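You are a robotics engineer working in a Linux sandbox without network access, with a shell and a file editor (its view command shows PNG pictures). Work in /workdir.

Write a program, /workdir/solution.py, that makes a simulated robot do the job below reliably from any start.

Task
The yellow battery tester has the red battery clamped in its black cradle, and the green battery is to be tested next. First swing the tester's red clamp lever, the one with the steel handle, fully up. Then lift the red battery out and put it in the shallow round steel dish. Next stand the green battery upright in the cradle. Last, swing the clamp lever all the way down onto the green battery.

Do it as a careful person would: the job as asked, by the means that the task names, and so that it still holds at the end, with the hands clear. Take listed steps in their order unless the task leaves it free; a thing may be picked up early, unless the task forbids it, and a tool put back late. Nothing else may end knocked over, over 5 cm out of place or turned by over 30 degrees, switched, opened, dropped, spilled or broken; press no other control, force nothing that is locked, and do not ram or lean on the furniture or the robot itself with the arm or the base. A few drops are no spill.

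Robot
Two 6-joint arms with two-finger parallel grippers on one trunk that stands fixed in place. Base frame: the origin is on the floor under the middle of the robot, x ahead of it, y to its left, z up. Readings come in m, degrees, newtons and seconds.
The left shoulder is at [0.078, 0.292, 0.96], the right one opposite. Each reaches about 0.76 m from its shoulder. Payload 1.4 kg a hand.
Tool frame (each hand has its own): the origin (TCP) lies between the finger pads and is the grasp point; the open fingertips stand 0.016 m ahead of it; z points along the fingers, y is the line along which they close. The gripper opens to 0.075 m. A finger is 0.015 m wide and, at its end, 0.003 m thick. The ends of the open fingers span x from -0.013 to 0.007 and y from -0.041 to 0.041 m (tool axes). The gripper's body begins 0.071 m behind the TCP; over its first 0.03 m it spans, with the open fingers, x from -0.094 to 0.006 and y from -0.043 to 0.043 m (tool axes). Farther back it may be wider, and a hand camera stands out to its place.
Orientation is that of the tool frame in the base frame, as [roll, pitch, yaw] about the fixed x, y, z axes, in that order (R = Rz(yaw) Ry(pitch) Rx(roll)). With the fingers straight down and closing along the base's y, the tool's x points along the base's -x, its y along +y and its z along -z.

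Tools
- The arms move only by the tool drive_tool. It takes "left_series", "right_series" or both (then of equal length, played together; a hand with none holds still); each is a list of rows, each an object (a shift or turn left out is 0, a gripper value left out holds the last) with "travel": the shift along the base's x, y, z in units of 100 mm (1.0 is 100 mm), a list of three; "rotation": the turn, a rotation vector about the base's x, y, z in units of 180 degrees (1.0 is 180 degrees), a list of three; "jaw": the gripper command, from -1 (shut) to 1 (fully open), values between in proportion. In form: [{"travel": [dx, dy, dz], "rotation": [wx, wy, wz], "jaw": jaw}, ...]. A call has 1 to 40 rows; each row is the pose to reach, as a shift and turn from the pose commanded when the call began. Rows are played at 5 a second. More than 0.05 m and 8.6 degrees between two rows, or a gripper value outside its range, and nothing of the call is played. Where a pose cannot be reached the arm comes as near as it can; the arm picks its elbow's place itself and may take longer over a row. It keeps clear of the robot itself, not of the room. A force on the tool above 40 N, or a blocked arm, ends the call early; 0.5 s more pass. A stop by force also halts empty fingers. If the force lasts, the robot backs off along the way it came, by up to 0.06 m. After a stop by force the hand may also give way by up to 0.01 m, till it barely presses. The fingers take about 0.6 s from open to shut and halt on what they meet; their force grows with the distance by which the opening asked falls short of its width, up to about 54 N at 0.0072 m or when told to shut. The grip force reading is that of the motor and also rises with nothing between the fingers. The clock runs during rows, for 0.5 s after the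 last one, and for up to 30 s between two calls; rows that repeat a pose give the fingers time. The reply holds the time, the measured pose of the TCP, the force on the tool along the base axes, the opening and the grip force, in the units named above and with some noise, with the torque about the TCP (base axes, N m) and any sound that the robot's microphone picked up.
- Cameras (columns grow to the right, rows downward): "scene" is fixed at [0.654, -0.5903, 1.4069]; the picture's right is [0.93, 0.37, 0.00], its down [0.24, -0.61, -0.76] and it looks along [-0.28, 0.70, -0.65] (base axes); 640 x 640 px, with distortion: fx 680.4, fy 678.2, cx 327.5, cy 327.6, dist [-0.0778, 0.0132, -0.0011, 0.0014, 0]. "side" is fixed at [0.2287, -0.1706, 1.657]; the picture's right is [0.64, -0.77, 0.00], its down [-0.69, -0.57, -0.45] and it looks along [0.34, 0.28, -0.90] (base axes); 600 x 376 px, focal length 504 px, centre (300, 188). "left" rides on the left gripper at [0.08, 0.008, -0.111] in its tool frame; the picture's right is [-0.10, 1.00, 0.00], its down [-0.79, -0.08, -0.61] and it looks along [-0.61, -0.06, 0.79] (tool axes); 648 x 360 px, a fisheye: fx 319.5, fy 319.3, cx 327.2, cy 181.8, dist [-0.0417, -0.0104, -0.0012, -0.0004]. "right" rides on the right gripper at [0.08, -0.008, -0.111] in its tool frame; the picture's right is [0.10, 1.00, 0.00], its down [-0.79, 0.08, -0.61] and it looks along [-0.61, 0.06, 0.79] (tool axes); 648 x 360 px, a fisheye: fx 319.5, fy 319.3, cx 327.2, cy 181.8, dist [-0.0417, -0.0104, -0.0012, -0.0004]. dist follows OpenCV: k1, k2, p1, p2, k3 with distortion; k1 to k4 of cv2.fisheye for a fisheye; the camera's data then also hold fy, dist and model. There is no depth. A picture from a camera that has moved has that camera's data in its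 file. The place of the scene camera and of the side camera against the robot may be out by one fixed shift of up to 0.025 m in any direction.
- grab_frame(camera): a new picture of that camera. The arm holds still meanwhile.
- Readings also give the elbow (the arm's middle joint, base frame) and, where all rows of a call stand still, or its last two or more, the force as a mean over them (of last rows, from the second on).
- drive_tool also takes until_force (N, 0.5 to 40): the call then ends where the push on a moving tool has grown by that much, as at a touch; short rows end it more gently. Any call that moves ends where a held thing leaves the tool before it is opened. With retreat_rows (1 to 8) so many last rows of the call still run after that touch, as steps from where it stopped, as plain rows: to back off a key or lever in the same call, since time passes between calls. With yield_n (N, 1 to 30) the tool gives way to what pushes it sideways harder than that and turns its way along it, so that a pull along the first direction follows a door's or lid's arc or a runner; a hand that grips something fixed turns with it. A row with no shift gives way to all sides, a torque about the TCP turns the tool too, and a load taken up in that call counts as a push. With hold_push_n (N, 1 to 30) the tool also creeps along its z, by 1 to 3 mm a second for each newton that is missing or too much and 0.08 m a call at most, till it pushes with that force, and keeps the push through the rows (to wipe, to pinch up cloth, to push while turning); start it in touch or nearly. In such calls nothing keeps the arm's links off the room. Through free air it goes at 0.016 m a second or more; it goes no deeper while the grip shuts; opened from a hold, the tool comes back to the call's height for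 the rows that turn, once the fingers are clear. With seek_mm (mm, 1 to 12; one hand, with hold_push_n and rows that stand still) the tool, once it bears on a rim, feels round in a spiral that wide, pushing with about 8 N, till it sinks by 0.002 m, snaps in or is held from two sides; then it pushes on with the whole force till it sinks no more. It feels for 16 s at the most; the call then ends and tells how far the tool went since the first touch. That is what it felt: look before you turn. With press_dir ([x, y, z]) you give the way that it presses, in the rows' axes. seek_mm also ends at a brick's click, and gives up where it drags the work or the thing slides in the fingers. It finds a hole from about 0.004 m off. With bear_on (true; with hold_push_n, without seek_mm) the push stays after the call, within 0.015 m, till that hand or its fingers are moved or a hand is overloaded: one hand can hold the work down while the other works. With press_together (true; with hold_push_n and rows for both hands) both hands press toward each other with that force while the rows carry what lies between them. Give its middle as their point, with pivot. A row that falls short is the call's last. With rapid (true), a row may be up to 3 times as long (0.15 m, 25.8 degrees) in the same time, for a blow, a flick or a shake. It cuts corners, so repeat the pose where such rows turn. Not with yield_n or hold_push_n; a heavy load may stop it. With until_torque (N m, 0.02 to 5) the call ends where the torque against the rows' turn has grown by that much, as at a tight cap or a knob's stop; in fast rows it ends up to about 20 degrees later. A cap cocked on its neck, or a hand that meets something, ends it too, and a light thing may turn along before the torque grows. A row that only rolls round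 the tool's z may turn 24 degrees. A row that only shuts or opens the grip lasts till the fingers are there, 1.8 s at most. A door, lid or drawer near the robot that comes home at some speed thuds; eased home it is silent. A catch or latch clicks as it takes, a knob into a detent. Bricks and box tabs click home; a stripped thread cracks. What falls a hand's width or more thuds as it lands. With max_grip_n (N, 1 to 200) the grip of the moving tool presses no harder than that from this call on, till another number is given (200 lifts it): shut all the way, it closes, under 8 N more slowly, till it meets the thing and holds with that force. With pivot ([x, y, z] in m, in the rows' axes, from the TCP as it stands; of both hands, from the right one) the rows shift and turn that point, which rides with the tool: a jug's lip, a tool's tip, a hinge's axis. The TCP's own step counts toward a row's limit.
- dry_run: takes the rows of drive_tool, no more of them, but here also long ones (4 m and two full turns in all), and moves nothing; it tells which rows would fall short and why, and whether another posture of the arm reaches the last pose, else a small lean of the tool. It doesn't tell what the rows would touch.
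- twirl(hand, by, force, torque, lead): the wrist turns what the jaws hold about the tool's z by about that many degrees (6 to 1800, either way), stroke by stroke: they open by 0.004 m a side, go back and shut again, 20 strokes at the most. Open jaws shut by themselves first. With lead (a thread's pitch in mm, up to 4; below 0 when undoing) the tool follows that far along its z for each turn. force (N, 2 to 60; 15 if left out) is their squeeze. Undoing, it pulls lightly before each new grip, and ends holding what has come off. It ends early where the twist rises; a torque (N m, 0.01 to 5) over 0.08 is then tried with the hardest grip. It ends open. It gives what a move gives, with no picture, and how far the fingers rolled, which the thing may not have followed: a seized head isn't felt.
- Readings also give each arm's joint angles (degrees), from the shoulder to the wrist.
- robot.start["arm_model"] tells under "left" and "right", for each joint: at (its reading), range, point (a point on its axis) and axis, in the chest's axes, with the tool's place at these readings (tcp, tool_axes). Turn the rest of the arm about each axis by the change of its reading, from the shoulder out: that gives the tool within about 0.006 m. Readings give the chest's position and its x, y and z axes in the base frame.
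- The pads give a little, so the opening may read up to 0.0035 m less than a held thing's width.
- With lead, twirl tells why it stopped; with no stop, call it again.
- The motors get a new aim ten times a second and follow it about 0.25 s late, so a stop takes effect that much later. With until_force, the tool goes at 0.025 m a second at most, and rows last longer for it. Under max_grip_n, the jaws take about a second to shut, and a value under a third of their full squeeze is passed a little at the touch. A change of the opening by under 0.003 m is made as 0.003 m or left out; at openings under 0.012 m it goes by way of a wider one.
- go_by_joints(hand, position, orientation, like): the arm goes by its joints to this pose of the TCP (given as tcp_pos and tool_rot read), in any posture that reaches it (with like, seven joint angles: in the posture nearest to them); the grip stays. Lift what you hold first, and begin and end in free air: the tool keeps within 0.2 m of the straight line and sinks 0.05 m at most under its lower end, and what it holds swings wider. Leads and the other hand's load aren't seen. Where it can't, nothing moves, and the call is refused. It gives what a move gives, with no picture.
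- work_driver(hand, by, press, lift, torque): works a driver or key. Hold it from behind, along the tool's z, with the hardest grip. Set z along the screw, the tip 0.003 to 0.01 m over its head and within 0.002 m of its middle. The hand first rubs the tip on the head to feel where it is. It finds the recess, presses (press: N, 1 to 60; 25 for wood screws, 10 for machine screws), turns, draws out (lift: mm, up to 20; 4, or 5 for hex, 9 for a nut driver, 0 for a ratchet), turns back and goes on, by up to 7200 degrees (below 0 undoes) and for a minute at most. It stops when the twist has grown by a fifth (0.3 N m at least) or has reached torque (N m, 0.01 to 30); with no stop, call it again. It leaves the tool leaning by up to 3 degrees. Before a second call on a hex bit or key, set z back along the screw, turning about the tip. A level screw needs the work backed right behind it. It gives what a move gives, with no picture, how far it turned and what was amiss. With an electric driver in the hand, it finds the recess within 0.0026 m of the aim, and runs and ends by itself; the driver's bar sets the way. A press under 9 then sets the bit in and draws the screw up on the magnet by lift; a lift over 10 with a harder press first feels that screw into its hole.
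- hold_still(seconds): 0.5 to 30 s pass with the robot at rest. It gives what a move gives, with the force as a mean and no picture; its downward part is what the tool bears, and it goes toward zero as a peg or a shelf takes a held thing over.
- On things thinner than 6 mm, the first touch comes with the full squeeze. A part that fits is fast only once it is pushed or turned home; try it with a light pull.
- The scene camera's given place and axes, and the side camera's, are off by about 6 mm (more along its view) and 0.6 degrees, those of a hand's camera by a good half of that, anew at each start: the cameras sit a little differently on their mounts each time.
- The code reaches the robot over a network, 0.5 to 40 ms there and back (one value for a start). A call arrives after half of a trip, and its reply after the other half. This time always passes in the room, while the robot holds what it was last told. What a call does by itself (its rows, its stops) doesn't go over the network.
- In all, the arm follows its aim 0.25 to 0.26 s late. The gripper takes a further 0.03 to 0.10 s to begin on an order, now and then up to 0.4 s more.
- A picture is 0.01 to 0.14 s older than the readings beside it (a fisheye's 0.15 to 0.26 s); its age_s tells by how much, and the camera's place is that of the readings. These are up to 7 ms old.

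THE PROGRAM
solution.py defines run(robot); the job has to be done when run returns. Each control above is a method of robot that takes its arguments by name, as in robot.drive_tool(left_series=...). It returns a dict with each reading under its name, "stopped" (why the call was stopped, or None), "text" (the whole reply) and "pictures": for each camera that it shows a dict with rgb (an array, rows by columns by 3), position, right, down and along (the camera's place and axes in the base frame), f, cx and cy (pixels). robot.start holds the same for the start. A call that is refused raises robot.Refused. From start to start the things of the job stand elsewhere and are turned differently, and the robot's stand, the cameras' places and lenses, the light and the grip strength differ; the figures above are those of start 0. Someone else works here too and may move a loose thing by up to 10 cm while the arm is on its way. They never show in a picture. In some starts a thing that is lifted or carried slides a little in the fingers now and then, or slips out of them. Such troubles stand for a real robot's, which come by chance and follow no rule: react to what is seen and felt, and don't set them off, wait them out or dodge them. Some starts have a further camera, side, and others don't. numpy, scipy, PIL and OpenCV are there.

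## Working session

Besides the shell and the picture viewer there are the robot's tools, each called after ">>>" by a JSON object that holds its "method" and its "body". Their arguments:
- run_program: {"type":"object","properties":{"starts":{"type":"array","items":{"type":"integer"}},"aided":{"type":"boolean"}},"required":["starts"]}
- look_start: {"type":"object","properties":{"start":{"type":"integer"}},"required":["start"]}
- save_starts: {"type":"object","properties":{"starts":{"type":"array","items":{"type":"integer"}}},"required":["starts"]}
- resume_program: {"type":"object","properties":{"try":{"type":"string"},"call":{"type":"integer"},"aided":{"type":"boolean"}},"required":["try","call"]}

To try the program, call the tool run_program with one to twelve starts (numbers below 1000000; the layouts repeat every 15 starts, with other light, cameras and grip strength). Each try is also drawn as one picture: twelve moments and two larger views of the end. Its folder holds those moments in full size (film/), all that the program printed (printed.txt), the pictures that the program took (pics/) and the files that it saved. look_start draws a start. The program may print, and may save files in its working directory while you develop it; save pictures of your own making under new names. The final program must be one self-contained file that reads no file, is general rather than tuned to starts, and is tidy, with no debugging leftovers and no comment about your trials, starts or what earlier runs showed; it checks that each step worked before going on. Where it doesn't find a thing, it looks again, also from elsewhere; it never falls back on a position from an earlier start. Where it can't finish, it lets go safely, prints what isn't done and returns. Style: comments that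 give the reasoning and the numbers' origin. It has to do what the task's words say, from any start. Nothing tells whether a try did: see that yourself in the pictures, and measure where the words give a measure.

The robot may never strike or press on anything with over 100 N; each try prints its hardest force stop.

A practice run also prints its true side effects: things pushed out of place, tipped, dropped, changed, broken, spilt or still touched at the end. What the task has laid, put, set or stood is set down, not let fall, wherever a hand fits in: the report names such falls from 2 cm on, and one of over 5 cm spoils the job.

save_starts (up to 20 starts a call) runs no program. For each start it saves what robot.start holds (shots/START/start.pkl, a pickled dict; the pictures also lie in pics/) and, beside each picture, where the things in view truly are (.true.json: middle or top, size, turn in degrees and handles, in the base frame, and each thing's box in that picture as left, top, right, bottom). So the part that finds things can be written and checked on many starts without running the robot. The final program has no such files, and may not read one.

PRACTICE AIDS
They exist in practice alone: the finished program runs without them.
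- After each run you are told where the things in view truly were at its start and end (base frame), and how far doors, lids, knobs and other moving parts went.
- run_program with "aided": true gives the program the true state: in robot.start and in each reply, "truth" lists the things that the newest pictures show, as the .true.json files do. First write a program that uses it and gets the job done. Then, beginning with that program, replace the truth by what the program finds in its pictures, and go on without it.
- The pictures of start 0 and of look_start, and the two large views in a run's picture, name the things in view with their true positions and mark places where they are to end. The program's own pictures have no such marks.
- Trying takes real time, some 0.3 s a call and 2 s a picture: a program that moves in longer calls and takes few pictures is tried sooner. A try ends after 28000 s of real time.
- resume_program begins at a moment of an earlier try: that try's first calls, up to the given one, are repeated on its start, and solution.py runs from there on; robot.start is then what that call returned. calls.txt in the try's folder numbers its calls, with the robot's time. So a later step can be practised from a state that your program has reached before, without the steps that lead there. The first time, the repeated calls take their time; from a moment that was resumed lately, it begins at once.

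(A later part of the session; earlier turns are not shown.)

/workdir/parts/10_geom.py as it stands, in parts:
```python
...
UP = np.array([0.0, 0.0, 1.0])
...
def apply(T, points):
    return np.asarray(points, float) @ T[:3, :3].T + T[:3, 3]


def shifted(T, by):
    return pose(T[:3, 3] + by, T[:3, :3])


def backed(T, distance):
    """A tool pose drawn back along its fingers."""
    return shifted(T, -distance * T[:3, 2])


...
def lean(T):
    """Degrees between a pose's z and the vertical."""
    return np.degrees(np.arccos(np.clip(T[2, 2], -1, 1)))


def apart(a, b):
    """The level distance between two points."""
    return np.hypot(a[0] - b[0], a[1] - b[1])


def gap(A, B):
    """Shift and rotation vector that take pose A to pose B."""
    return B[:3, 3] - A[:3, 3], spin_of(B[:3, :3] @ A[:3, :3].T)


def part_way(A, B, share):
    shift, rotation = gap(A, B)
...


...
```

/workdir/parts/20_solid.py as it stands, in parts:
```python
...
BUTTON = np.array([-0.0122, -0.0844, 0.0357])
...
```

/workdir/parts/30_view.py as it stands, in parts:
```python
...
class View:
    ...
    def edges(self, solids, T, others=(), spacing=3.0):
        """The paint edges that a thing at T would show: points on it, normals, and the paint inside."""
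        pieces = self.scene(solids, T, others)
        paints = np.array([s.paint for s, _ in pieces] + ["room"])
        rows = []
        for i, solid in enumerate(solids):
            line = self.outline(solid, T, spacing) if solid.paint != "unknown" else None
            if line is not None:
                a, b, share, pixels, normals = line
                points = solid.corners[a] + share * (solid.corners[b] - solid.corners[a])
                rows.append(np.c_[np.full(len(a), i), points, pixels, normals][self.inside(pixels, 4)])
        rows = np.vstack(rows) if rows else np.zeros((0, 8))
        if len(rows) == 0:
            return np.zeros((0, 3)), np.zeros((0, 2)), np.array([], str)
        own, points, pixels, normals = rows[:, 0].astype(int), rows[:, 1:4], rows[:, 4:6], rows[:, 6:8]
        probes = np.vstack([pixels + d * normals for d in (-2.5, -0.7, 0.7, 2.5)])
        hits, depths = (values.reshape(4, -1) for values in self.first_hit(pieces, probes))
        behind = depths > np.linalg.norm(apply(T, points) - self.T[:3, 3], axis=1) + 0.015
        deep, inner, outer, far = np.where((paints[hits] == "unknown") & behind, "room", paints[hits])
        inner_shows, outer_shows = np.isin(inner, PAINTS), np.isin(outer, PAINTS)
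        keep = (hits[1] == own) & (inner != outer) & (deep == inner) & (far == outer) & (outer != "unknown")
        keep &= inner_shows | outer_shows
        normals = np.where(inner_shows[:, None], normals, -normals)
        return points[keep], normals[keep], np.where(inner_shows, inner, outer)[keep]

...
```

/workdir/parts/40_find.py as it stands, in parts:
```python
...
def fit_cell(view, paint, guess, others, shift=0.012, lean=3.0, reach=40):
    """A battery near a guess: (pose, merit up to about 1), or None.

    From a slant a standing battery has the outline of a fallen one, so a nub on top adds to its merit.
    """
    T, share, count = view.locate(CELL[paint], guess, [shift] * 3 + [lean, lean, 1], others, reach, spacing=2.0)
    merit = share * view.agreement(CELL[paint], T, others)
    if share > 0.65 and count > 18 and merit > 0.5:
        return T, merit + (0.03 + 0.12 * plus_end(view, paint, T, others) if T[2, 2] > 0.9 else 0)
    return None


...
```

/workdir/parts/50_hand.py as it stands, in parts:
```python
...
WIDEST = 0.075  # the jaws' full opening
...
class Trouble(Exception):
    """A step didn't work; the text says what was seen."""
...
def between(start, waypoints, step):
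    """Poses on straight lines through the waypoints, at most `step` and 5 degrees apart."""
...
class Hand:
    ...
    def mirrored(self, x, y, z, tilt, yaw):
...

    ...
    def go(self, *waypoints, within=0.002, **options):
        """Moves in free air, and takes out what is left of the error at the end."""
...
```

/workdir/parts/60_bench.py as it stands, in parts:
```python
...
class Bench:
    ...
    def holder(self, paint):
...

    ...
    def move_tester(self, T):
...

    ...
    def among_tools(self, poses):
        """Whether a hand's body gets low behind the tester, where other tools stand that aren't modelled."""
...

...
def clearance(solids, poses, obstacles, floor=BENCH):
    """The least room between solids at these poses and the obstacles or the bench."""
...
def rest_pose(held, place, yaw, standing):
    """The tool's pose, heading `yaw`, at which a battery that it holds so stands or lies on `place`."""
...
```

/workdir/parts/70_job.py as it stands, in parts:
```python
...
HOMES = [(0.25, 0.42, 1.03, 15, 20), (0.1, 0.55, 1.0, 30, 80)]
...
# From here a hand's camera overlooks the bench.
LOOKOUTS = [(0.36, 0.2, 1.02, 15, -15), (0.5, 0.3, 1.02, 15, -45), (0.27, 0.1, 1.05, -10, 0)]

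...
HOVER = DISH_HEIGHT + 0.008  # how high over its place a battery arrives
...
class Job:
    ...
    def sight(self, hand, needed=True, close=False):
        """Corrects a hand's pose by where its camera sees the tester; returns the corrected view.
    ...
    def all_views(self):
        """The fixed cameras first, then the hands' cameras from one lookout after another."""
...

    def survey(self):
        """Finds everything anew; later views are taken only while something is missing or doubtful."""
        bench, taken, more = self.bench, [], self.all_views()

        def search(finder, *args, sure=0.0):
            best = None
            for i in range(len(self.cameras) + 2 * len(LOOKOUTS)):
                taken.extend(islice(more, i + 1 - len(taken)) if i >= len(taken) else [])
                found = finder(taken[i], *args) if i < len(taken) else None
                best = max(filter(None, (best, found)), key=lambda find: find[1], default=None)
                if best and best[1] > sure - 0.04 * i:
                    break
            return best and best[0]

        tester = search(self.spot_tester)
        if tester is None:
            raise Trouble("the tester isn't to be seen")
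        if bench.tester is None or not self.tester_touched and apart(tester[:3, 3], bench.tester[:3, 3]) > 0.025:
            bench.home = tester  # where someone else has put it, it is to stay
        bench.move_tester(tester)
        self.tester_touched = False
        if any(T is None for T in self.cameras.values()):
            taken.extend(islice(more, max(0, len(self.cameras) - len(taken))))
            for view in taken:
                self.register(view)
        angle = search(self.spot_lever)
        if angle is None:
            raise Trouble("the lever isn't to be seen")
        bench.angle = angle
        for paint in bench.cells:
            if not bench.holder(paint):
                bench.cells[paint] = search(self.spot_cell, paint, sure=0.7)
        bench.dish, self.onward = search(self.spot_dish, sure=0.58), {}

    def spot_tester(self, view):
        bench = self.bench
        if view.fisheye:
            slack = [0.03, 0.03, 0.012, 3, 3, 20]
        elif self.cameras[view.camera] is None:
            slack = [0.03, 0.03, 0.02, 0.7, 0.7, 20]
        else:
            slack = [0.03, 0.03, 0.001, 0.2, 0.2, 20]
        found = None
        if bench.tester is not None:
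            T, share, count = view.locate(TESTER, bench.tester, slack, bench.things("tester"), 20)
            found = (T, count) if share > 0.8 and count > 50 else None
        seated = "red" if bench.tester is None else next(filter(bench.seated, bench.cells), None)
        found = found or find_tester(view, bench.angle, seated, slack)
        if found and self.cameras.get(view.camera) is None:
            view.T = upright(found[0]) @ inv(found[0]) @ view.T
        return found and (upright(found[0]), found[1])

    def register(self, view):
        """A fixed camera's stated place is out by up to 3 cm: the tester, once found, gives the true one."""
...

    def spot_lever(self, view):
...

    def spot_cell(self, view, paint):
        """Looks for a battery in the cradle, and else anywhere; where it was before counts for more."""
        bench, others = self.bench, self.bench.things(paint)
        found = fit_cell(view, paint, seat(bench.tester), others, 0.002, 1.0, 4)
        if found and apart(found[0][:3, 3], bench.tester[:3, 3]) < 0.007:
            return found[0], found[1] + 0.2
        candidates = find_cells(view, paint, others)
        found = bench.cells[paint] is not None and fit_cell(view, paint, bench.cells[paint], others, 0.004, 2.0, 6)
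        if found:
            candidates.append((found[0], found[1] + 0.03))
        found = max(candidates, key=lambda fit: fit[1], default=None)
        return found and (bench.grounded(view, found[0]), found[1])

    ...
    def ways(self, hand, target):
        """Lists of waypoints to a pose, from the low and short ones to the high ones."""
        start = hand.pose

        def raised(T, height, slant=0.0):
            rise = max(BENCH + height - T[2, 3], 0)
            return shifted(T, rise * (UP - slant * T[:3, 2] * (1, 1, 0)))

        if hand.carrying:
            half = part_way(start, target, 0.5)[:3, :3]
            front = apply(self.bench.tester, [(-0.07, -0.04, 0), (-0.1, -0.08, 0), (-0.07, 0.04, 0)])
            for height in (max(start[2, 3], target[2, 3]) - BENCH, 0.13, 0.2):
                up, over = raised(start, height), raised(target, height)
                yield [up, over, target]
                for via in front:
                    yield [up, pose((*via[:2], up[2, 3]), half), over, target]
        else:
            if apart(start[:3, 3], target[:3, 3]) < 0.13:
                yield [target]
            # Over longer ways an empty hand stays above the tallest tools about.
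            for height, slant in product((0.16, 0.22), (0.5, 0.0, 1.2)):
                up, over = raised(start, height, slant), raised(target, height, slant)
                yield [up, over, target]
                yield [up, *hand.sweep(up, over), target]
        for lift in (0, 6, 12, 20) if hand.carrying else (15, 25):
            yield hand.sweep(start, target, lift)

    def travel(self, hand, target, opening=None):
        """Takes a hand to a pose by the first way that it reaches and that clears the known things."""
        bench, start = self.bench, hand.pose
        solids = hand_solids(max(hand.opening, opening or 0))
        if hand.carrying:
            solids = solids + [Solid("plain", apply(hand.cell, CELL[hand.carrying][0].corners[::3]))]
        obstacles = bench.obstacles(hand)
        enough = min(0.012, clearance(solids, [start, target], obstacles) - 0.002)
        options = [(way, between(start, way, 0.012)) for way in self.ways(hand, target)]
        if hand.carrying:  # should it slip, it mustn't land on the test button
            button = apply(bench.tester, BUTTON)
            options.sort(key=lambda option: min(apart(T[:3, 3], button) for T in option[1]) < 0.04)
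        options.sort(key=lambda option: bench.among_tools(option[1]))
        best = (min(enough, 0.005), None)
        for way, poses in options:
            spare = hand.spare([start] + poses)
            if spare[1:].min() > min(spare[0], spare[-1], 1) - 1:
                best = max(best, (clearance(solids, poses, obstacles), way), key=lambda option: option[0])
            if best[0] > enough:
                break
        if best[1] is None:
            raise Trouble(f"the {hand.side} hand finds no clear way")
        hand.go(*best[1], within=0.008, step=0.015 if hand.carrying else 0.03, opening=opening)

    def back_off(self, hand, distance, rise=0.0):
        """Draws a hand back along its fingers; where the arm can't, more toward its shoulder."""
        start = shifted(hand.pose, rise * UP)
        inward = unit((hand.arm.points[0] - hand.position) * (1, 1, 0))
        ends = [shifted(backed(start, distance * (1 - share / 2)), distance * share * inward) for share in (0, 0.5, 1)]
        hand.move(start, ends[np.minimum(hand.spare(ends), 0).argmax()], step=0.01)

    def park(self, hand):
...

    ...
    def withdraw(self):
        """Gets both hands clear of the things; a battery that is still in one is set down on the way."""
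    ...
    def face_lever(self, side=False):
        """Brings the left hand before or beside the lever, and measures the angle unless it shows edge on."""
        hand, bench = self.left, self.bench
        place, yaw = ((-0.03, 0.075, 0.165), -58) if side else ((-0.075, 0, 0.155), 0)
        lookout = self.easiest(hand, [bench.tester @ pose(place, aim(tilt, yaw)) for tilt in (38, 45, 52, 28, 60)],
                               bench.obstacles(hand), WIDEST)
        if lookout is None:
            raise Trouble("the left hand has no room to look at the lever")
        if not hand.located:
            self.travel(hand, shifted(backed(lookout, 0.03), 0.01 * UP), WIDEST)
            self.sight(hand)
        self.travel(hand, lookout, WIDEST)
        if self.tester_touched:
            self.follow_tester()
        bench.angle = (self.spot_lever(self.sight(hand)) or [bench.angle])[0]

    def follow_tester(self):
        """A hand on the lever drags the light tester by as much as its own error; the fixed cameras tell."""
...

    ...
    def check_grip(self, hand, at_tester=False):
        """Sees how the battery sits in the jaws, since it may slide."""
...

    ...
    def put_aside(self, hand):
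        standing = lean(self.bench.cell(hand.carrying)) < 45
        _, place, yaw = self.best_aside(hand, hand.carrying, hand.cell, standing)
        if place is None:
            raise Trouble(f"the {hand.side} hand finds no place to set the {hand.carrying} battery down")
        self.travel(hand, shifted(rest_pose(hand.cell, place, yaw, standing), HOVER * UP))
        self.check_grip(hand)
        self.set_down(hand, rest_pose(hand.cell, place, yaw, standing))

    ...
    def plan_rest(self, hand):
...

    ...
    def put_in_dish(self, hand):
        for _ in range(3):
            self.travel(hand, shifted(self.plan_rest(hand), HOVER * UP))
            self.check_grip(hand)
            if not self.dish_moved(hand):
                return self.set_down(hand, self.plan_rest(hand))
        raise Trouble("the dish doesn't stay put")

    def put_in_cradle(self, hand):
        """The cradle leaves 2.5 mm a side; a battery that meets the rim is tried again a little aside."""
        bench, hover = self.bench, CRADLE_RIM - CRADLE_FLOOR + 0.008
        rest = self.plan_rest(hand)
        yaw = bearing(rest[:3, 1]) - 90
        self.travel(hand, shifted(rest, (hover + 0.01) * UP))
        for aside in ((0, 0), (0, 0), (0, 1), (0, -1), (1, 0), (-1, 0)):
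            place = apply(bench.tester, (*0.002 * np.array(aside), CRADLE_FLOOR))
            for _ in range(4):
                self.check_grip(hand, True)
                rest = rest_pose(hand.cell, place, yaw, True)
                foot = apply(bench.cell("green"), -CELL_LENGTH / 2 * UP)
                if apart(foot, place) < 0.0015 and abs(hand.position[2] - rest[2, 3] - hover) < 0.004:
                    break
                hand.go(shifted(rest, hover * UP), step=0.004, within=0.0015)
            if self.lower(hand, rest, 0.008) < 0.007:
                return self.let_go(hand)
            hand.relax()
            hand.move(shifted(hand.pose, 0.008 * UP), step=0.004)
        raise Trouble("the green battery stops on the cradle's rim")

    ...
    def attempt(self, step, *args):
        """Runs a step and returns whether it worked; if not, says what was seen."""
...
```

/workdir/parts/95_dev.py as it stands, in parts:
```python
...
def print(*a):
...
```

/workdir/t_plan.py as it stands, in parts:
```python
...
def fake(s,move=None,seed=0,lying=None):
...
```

View /workdir/v/a.png

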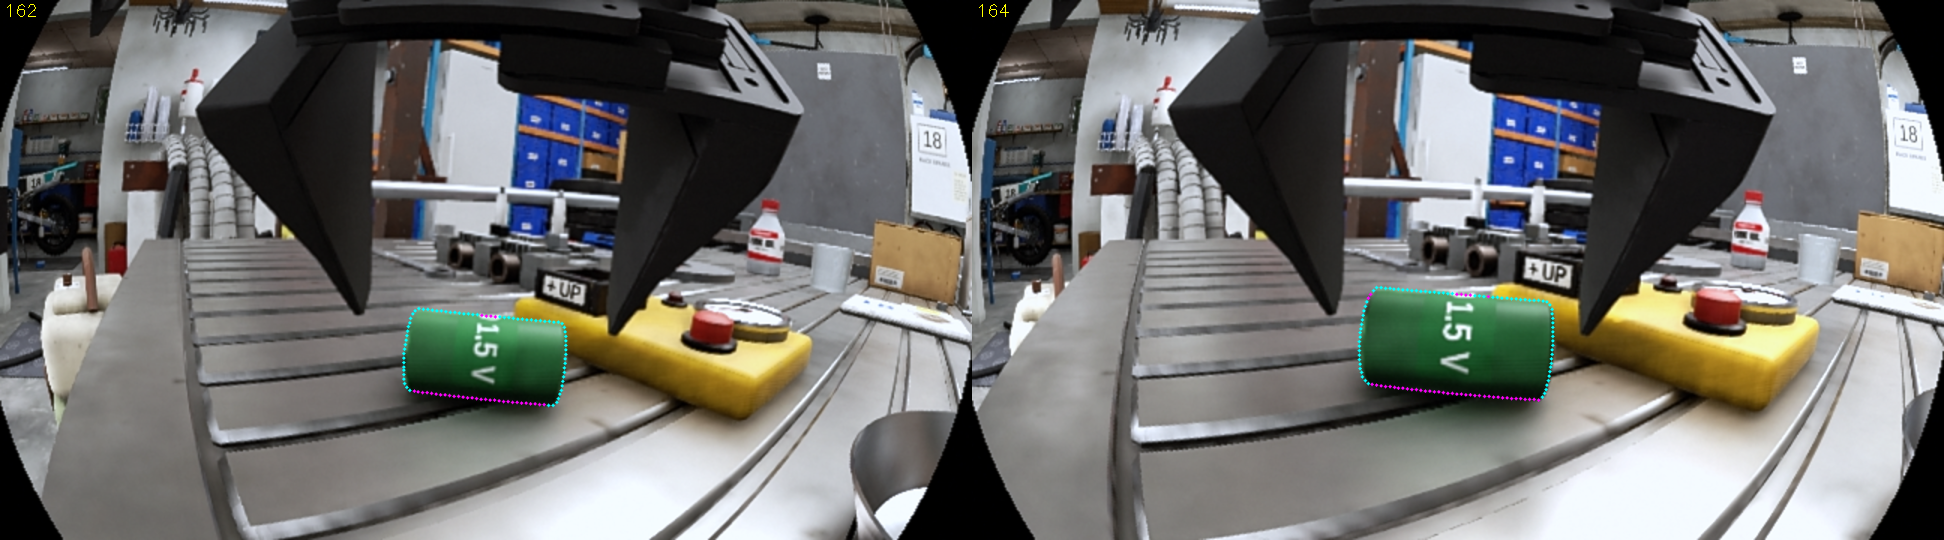

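```bash
cd /workdir; cat > ed.py <<'P'
def sub(p,a,b):
    s=open(p).read(); assert s.count(a)>=1,(p,a); open(p,'w').write(s.replace(a,b))
def cut(p,a,z,new):
    s=open(p).read(); i=s.index(a); j=s.index(z,i) if z else len(s); open(p,'w').write(s[:i]+new+s[j:])
G='parts/10_geom.py';S='parts/20_solid.py';V='parts/30_view.py';F='parts/40_find.py';J='parts/70_job.py';B='parts/60_bench.py';H='parts/50_hand.py';D='parts/95_dev.py'
P
python - <<'P'
from ed import *
sub(F,"    if share > 0.65 and count > 18 and merit > 0.5:","    if share > 0.55 and count > 18 and merit > 0.48:  # a fallen one's lower edge is lost in its shadow")
sub(V,"        keep &= inner_shows | outer_shows\n","        keep &= inner_shows | (outer_shows & (hits[2] < len(solids)))  # other things may have moved\n")
sub(J,"LOOKOUTS = [(0.36, 0.2, 1.02, 15, -15), (0.5, 0.3, 1.02, 15, -45), (0.27, 0.1, 1.05, -10, 0)]","LOOKOUTS = [(0.36, 0.2, 1.02, 15, -15), (0.25, 0.2, 1.02, 8, -35), (0.42, 0.36, 1.0, 22, -55)]")
cut(J,"    def survey(","    def spot_tester(",'''    def survey(self):
        """Finds everything anew; later views are taken only while something is missing or doubtful."""
        bench, taken, more = self.bench, [], self.all_views()

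        def search(finder, *args, sure=0.0, views=len(self.cameras) + 2 * len(LOOKOUTS)):
            best = None
            for i in range(views):
                taken.extend(islice(more, max(0, i + 1 - len(taken))))
                found = finder(taken[i], *args) if i < len(taken) else None
                best = max(filter(None, (best, found)), key=lambda find: find[1], default=None)
                if best and best[1] > sure - 0.04 * i:
                    break
            return best and best[0]

        tester = search(self.spot_tester)
        if tester is None:
            raise Trouble("the tester isn't to be seen")
        self.note_tester(tester)
        if any(T is None for T in self.cameras.values()):
            taken.extend(islice(more, max(0, len(self.cameras) - len(taken))))
            for view in taken:
                self.register(view)
        angle = search(self.spot_lever, views=len(self.cameras))
        bench.angle = bench.angle if angle is None else angle
        for paint in bench.cells:
            if not bench.holder(paint):
                bench.cells[paint] = search(self.spot_cell, paint, sure=0.7)
        bench.dish, self.onward = search(self.spot_dish, sure=0.58), {}
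        if angle is None:  # from a lookout it is too small to measure
            if not (self.face_lever(side=True) or self.face_lever()):
                raise Trouble("the lever isn't to be seen")
            self.park(self.left)

    def note_tester(self, T):
        """Where someone else has put the tester, it is to stay; where the lever has dragged it, it isn't.

        A shift of up to 7 cm with no hand on the lever may be either's doing: half way is near to both places.
        """
        bench = self.bench
        if bench.tester is None:
            bench.home = T
        elif not self.tester_touched and apart(T[:3, 3], bench.tester[:3, 3]) > 0.025:
            bench.home = T if apart(T[:3, 3], bench.home[:3, 3]) > 0.07 else part_way(bench.home, T, 0.5)
        bench.move_tester(T)
        self.tester_touched = False

''')
sub(J,'''        if found:
            self.bench.move_tester(found[0])
        self.tester_touched = False
''','''        self.note_tester(found[0] if found else self.bench.tester)
''')
sub(J,'''        """Brings the left hand before or beside the lever, and measures the angle unless it shows edge on."""''','''        """Brings the left hand before or beside the lever; returns whether its angle could be measured."""''')
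sub(J,'''        bench.angle = (self.spot_lever(self.sight(hand)) or [bench.angle])[0]
''','''        found = self.spot_lever(self.sight(hand))
        bench.angle = found[0] if found else bench.angle
        return found is not None
''')
sub(J,'''            if hand.carrying:
                self.attempt(self.put_aside, hand)
''','''            if hand.carrying:
                self.follow_tester()
                self.attempt(self.put_aside, hand)
''')
cut(J,"        enough = min(0.012","    def back_off(",'''
        def room(poses):
            """The least room, and the least less what the hand's error grows by as it turns: 2 cm in 90 degrees."""
            rooms = np.array([clearance(solids, [T], obstacles) for T in poses])
            return rooms.min(), min(rooms - [0.012 * np.linalg.norm(gap(start, T)[1]) for T in poses])

        least, enough = np.minimum(np.array(room([start, target])) - 0.002, (0.005, 0.012))
        options = [(way, between(start, way, 0.012)) for way in self.ways(hand, target)]
        if hand.carrying:  # should it slip, it mustn't land on the test button
            button = apply(bench.tester, BUTTON)
            options.sort(key=lambda option: min(apart(T[:3, 3], button) for T in option[1]) < 0.04)
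        options.sort(key=lambda option: bench.among_tools(option[1]))
        best = (-np.inf, None)
        for way, poses in options:
            spare = hand.spare([start] + poses)
            if spare[1:].min() > min(spare[0], max(spare[-1], 0), 1) - 1:
                bare, safe = room(poses)
                best = (safe, way) if bare > least and safe > best[0] else best
            if best[0] > enough:
                break
        if best[1] is None:
            raise Trouble(f"the {hand.side} hand finds no clear way")
        hand.go(*best[1], within=0.008, step=0.015 if hand.carrying else 0.03, opening=opening)

    def carry(self, hand, target):
        """Takes a battery to a pose; if the hand has to tilt much for it, it stops short to see its error."""
        if abs(lean(hand.pose) - lean(target)) > 25 or np.linalg.norm(gap(hand.pose, target)[1]) > 1.2:
            stops = [shifted(backed(target, back), up * UP) for back, up in ((0.04, 0.02), (0.06, 0), (0.03, 0))]
            if self.attempt(self.travel, hand, stops[np.minimum(hand.spare(stops), 1).argmax()]):
                self.check_grip(hand)
        self.travel(hand, target)

''')
sub(J,"self.travel(hand, shifted(rest_pose(hand.cell, place, yaw, standing), HOVER * UP))","self.carry(hand, shifted(rest_pose(hand.cell, place, yaw, standing), HOVER * UP))")
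sub(J,"self.travel(hand, shifted(self.plan_rest(hand), HOVER * UP))","self.carry(hand, shifted(self.plan_rest(hand), HOVER * UP))")
sub(J,"self.travel(hand, shifted(rest, (hover + 0.01) * UP))","self.carry(hand, shifted(rest, (hover + 0.01) * UP))")
P
python - <<'P'
from t_plan import *
j=fake(0)
print([j.left.spare([j.left.mirrored(*l)]).round(1) for l in LOOKOUTS+HOMES])
for s in (0,6,11):
  j=fake(s);j.withdraw()
  for l in LOOKOUTS:
    for h in j.hands:
        for home in HOMES:
            j.travel(h,h.mirrored(*l),WIDEST);j.travel(h,h.mirrored(*home))
P
(timeout 560 python t_lie.py green 1 0 1 2 3 4 5 6 7 > o1.txt 2>&1 &  timeout 560 python t_plan.py - 1 > o2.txt 2>&1; wait); cat o1.txt; cut -c1-200 o2.txt | sed 's/Done.*//'
```

```text
[array([17.4]), array([9.7]), array([13.6]), array([13.4]), array([31.8])]
0 0 T [0.6  0.07] at [-0.021  0.065  0.016] -27 l20/0*(-0.09,0.11,75) l-27/0 ms 1   31s
1 0 T [0.5  0.14] at [-0.088  0.138  0.016] 10 l45/0*(-0.09,0.11,52) l-27/0 ms 1   26s
2 0 T [ 0.55 -0.04] at [0.023 0.154 0.016] -179 l45/180*(-0.09,0.03,-157) l-32/0 ms 1   14s
3 0 T [0.55 0.01] at [-0.023  0.095  0.016] -23 l45/0*(-0.09,0.11,65) l-27/0 ms 1   24s
4 0 T [0.5  0.15] at [0.003 0.134 0.016] -21 l45/0*(-0.09,0.11,54) l-27/0 ms 1   20s
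5 0 T [0.55 0.1 ] at [-0.168  0.055  0.016] -116 l-32/0 ms -0   4s
6 0 T [0.45 0.12] at [-0.123 -0.053  0.016] -178 l0/90*(-0.09,0.03,-116) l-32/0 ms 1   8s
7 0 T [0.5  0.04] at [-0.007  0.145  0.016] 25 l45/0*(-0.15,0.11,32) l-27/0 ms 2   32s
0 0  T [0.6  0.07] G [0.   0.09] D [ 0.51 -0.18] l50/-22 l45/-13 [52/35 y-54] S-77(0,0)/72>15 H78>49 P78>84 P78>100 P48>71 P42>36 H42>7 S-82(0,0)/65>1 minspare 1  [] 0 
1 0  T [0.5  0.14] G [-0.14  0.15] D [ 0.37 -0.18] l45/10 l45/43 [52/35 y-54] S-82(0,0)/65>15 H78>73 P78>100 P24>48 P54>25 H48>7 S-87(0,0)/65>1 minspare 1  [] 0 
2 0  T [ 0.55 -0.04] G [0.   0.12] D [ 0.46 -0.26] r54/13 l45/-24 [52/35 y-54] S-77(0,0)/60>15 H78>44 P78>73 P78>100 P48>71 P48>42 H48>14 H60>7 S-87(0,0)/65>1 minspare 1  [] 0 
3 0  T [0.55 0.01] G [0.   0.12] D [ 0.46 -0.21] l50/0 l50/-19 [52/35 y-54] S-77(0,0)/60>15 H78>55 P78>90 P78>100 P42>65 P36>25 H48>7 S-87(0,0)/65>1 minspare 1  [] 0 
4 0  T [0.5  0.15] G [-0.03  0.15] D [ 0.31 -0.01] l45/11 l45/0 [45/49 y-55] S-82(0,0)/60>15 H78>73 P78>100 P17>42 H30>7 S-87(0,0)/65>1 minspare 1  [] 0 
5 0  T [0.55 0.1 ] G [-0.08  0.09] D [ 0.38 -0.17] l45/-6 r50/49 [52/35 y-54] S-82(0,0)/72>15 H78>61 P78>100 P30>53 P48>25 H48>7 S-87(0,0)/65>1 minspare -0  [] 0 
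6 0  T [0.45 0.12] G [-0.07 -0.01] D [ 0.29 -0.15] l45/-10 l45/-31 [52/35 y-54] S-87(0,0)/65>15 H78>78 P72>100 P12>36 H36>7 S-87(0,0)/65>1 minspare 1  [] 0 
7 0  T [0.5  0.04] G [-0.04  0.2 ] D [ 0.37 -0.07] l50/0 l50/-9 [38/64 y-54] S-87(0,0)/65>15 H78>61 P78>100 P30>53 P48>25 H48>7 S-87(0,0)/65>1 minspare 2  [] 0 
8 0  T [0.5  0.09] G [-0.07  0.07] D [ 0.35 -0.19] l45/-10 l45/-20 [52/35 y-54] S-87(0,0)/65>15 H78>67 P78>100 P24>48 P54>25 H48>7 S-87(0,0)/65>1 minspare 1  [] 0 
9 0  T [0.55 0.16] G [0.   0.12] D [ 0.46 -0.06] l50/0 l50/-2 [52/35 y-54] S-77(0,0)/60>15 H78>67 P78>100 P30>53 P48>25 H48>7 S-82(0,0)/65>1 minspare 2  [] 0 
10 0  T [0.5  0.18] G [-0.03  0.15] D [ 0.29 -0.09] l50/0 l50/3 [52/35 y-54] S-77(0,0)/60>15 H78>73 P78>100 P17>42 H30>7 S-87(0,0)/65>1 minspare 2  [] 0 
11 0  T [0.5  0.06] G [0.   0.12] D [ 0.41 -0.16] l50/1 r50/47 [52/35 y-54] S-87(0,0)/60>15 H78>67 P78>100 P30>53 P48>25 H48>7 S-87(0,0)/65>1 minspare 1  [] 0 
12 0  T [0.5 0.1] G [-0.03  0.15] D [ 0.41 -0.26] l50/-9 l45/-7 [52/35 y-54] S-87(0,0)/60>15 H78>67 P78>100 P24>48 P54>25 H48>7 S-87(0,0)/65>1 minspare 1  [] 0 
13 0  T [0.6  0.11] G [0.   0.12] D [ 0.51 -0.11] l45/10 l45/-7 H78>1 [45/59 y-58] S-77(-7,9)/65>15 H78>55 P78>90 P78>100 P42>65 P36>25 H48>7 S-82(0,0)/65>1 minspare 1  [] 0 
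14 0  T [0.6  0.06] G [0.   0.12] D [ 0.51 -0.16] l45/-8 l45/-12 H78>1 [45/59 y-58] S-77(-7,9)/65>15 H78>49 P78>84 P78>100 P48>71 P42>36 H42>7 S-87(0,0)/78>1 minspare 1  [] 0 
```

```bash
cd /workdir; ls; ls parts exp old; wc -l parts/*.py; cat build.sh
```

```text
build.sh
cal.pkl
cal1.py
cal2.py
cal3.py
cal4.py
catch.py
cj.py
dev.py
ed.py
exp
ident.py
ident2.py
kin.py
loc_a0.pkl
loc_a1.pkl
loc_b0.pkl
loc_b1.pkl
lv.sh
o1.txt
o2.txt
old
ov.py
ov2.py
ov3.py
parts
pics
runs
shots
solution.py
start0
still.py
summ.py
t1.py
t_cmp.py
t_dish.py
t_find.py
t_home.py
t_lie.py
t_loc.py
t_off.py
t_plan.py
t_reach.py
t_side.py
v
zoom.py
exp:
e1.py
e2.py
e3.py
e4.py
e5.py
e6.py
e7.py
e8.py

old:
90_main_exp.py
v2
v3
v4
v5

parts:
10_geom.py
20_solid.py
30_view.py
40_find.py
50_hand.py
60_bench.py
70_job.py
95_dev.py
    91 parts/10_geom.py
   117 parts/20_solid.py
   256 parts/30_view.py
   157 parts/40_find.py
   262 parts/50_hand.py
   134 parts/60_bench.py
   841 parts/70_job.py
    94 parts/95_dev.py
  1952 total
cd /workdir; cat parts/[0-9]*.py > solution.py; python3 -c "import solution"
```

```bash
cd /workdir; cat parts/10_geom.py parts/20_solid.py
```

```text
from collections import namedtuple
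from functools import cached_property
from itertools import islice, product

import cv2
import numpy as np
from scipy.ndimage import gaussian_filter1d, map_coordinates
from scipy.spatial import ConvexHull
from scipy.spatial.transform import Rotation

# ---------------------------------------------------------------- poses (4 x 4 matrices)

UP = np.array([0.0, 0.0, 1.0])


def pose(position=(0, 0, 0), rotation=np.eye(3)):
    T = np.eye(4)
    T[:3, :3], T[:3, 3] = rotation, position
    return T


def turn(axes, degrees):
    return Rotation.from_euler(axes, degrees, degrees=True).as_matrix()


def spin(vector):
    return Rotation.from_rotvec(vector).as_matrix()


def spin_of(R):
    return Rotation.from_matrix(R).as_rotvec()


def inv(T):
    return pose(-T[:3, :3].T @ T[:3, 3], T[:3, :3].T)


def apply(T, points):
    return np.asarray(points, float) @ T[:3, :3].T + T[:3, 3]


def shifted(T, by):
    return pose(T[:3, 3] + by, T[:3, :3])


def backed(T, distance):
    """A tool pose drawn back along its fingers."""
    return shifted(T, -distance * T[:3, 2])


def with_point(rotation, tool_point, point):
    """The tool pose with that rotation which has `tool_point` at `point`."""
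    return pose(point - rotation @ tool_point, rotation)


def unit(v):
    return v / (np.linalg.norm(v, axis=-1, keepdims=True) + 1e-12)


def bearing(v):
    return np.degrees(np.arctan2(v[1], v[0]))


def wrap(degrees):
    return (degrees + 180) % 360 - 180


def lean(T):
    """Degrees between a pose's z and the vertical."""
    return np.degrees(np.arccos(np.clip(T[2, 2], -1, 1)))


def apart(a, b):
    """The level distance between two points."""
    return np.hypot(a[0] - b[0], a[1] - b[1])


def gap(A, B):
    """Shift and rotation vector that take pose A to pose B."""
    return B[:3, 3] - A[:3, 3], spin_of(B[:3, :3] @ A[:3, :3].T)


def part_way(A, B, share):
    shift, rotation = gap(A, B)
    return pose(A[:3, 3] + share * shift, spin(share * rotation) @ A[:3, :3])


def aim(tilt, yaw):
    """Fingers closing level, leaning `tilt` degrees from straight down toward the bearing `yaw`."""
    return turn("z", yaw) @ turn("y", 180 - tilt)


# ---------------------------------------------------------------- shapes

PAINTS = ["yellow", "red", "green", "dark"]  # paints whose edges can be measured


class Solid:
    """A convex piece of one paint. "plain" shows no paint; "unknown" hides whatever is behind it."""

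    def __init__(self, paint, corners):
        self.paint, self.corners = paint, np.asarray(corners, float)
        self.faces = np.unique(ConvexHull(self.corners).equations.round(7), axis=0)

    def depth(self, origin, rays):
        """Distance along each ray to the solid; infinite where the ray misses it."""
        slope = rays @ self.faces[:, :3].T
        slope[slope == 0] = 1e-12
        t = -(self.faces[:, :3] @ origin + self.faces[:, 3]) / slope
        enter, leave = np.where(slope < 0, t, 0).max(1), np.where(slope > 0, t, np.inf).min(1)
        return np.where(enter < leave, enter, np.inf)

    def distance(self, points):
        """How far the points lie outside (a little too low off edges); below 0 inside."""
        return (points @ self.faces[:, :3].T + self.faces[:, 3]).max(1)

    @cached_property
    def cloud(self):
        """Points on the surface, about 8 mm apart."""
        axes = [np.linspace(low, high, int((high - low) / 0.008) + 2)
                for low, high in zip(self.corners.min(0), self.corners.max(0))]
        grid = np.stack(np.meshgrid(*axes), -1).reshape(-1, 3)
        return np.vstack([self.corners[::3], grid[np.abs(self.distance(grid) + 0.002) < 0.003]])


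def block(paint, xs, ys, zs, radius=0.0):
    """A box between these limits, its edges rounded by `radius`."""
    centres = np.array([(x, y, z) for x in xs for y in ys for z in zs], float)
    if radius == 0:
        return Solid(paint, centres)
    outward = np.sign(centres - centres.mean(0))
    octant = unit(np.array([(i, j, 3 - i - j) for i in range(4) for j in range(4 - i)], float))
    return Solid(paint, (centres[:, None] + radius * outward[:, None] * (octant - 1)).reshape(-1, 3))


def drum(paint, x, y, *rings, sides=32):
    """A round upright piece from its (radius, height) rings."""
    angles = np.arange(sides) * 2 * np.pi / sides
    return Solid(paint, [(x + r * np.cos(a), y + r * np.sin(a), z) for r, z in rings for a in angles])


def placed(solids, T):
    return [Solid(solid.paint, apply(T, solid.corners)) for solid in solids]


# Sizes in m, measured on the things themselves. The tester's frame has its origin on the bench
# under the middle of the cradle, x from the cradle to the lever's post, and z up.
BENCH = 0.78  # height of the bench top
TESTER_TOP, CRADLE_FLOOR, CRADLE_RIM = 0.0222, 0.027, 0.039
HINGE = np.array([0.037, 0.0, 0.094])
LEVER_UP = 100.0  # degrees from lying on a battery to the upper stop
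CELL_RADIUS, CELL_LENGTH = 0.0164, 0.0582  # a D cell without its plus nub
NUB_RADIUS, NUB_HEIGHT = 0.005, 0.002
CELL_WEIGHT = 1.3  # N
DISH_RIM, DISH_HEIGHT, DISH_BASE, DISH_FLOOR = 0.0615, 0.027, 0.040, 0.004

TESTER_MIDDLE = np.array([0.021, -0.044, 0.015])
BUTTON = np.array([-0.0122, -0.0844, 0.0357])
TESTER = [
    block("yellow", (-0.0342, 0.076), (-0.1192, 0.031), (0, TESTER_TOP), radius=0.006),
    *[block("plain", xs, ys, (TESTER_TOP, CRADLE_RIM)) for side in ((-0.0238, -0.019), (0.019, 0.0238))
      for xs, ys in ((side, (-0.0238, 0.0238)), ((-0.0238, 0.0238), side))],  # the cradle's walls
    block("plain", (-0.019, 0.019), (-0.019, 0.019), (TESTER_TOP, CRADLE_FLOOR)),
    block("plain", (0.0322, 0.0426), (-0.0068, 0.0068), (TESTER_TOP, 0.092)),  # post
    drum("plain", 0.041, -0.0793, (0.0292, TESTER_TOP), (0.0292, 0.0315)),  # dial
    drum("plain", *BUTTON[:2], (0.0133, TESTER_TOP), (0.0133, 0.0253)),  # the test button's collar
    drum("red", *BUTTON[:2], (0.0096, 0.0253), (0.0096, BUTTON[2])),
    *[drum("plain", 0.0563, y, (0.0087, TESTER_TOP), (0.0087, 0.024), (0.003, 0.031), sides=16)
      for y in (0.006, -0.024)],  # lamps
]
# The lever's frame has its origin in the hinge, and is the tester's when the lever is down.
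LEVER = [
    block("red", (-0.0502, 0.0), (-0.0083, 0.0083), (-0.001, 0.0025)),
    drum("plain", -0.037, 0, (0.0075, -0.007), (0.0075, -0.001), sides=16),  # brass contact
    *[block("plain", xs, (-0.0034, 0.0034), (0.0025, 0.026)) for xs in ((-0.0495, -0.043), (-0.0155, -0.009))],
    Solid("plain", [(x, y, z) for y in (-0.0034, 0.0034)
                    for x, z in ((-0.0495, 0.026), (-0.040, 0.0335), (-0.0185, 0.0335), (-0.009, 0.026))]),
]
# A battery's frame has its origin in its middle and z toward its plus end.
CELL = {paint: [drum(paint, 0, 0, (CELL_RADIUS - 0.001, -CELL_LENGTH / 2), (CELL_RADIUS, 0.001 - CELL_LENGTH / 2),
                     (CELL_RADIUS, CELL_LENGTH / 2 - 0.001), (CELL_RADIUS - 0.001, CELL_LENGTH / 2))]
        for paint in ("red", "green")}


def lever_pose(tester, angle):
    return tester @ pose(HINGE, turn("y", angle))


def gripper(opening, paint="unknown"):
    """The two wedge-shaped fingers and the slide behind them, in the tool's frame."""
    solids = [block("unknown", (-0.094, 0.008), (-opening / 2 - 0.032, opening / 2 + 0.032), (-0.1, -0.038))]
    for side in (-1, 1):
        # Cross-sections from the tip back: z, inner face, outer face, far edge.
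        cuts = [[(x, side * (opening / 2 + y), z)
                 for x, y in ((0.006, inner), (0.006, outer), (far, inner), (far, inner + 0.002))]
                for z, inner, outer, far in ((0.0165, 0.0001, 0.0034, -0.0048), (-0.003, 0.0001, 0.0056, -0.0212),
                                             (-0.04, 0.0046, 0.0198, -0.0545))]
        solids += [Solid(paint, cuts[0] + cuts[1]), Solid(paint, cuts[1] + cuts[2])]
    return solids


# What else of a hand can touch things, from the robot's description and pictures of the other hand.
HAND_BODY = [
    block("unknown", (-0.094, 0.008), (-0.055, 0.055), (-0.105, -0.062)),
    block("unknown", (-0.085, 0.0), (-0.04, 0.04), (-0.24, -0.105)),  # wrist
    block("unknown", (0.0, 0.1), (-0.02, 0.02), (-0.133, -0.1)),  # the camera on its stalk
]
DISH_WALL = drum("plain", 0, 0, (DISH_RIM, DISH_HEIGHT), ((DISH_BASE + DISH_RIM) / 2, DISH_HEIGHT / 2), sides=48).corners
```

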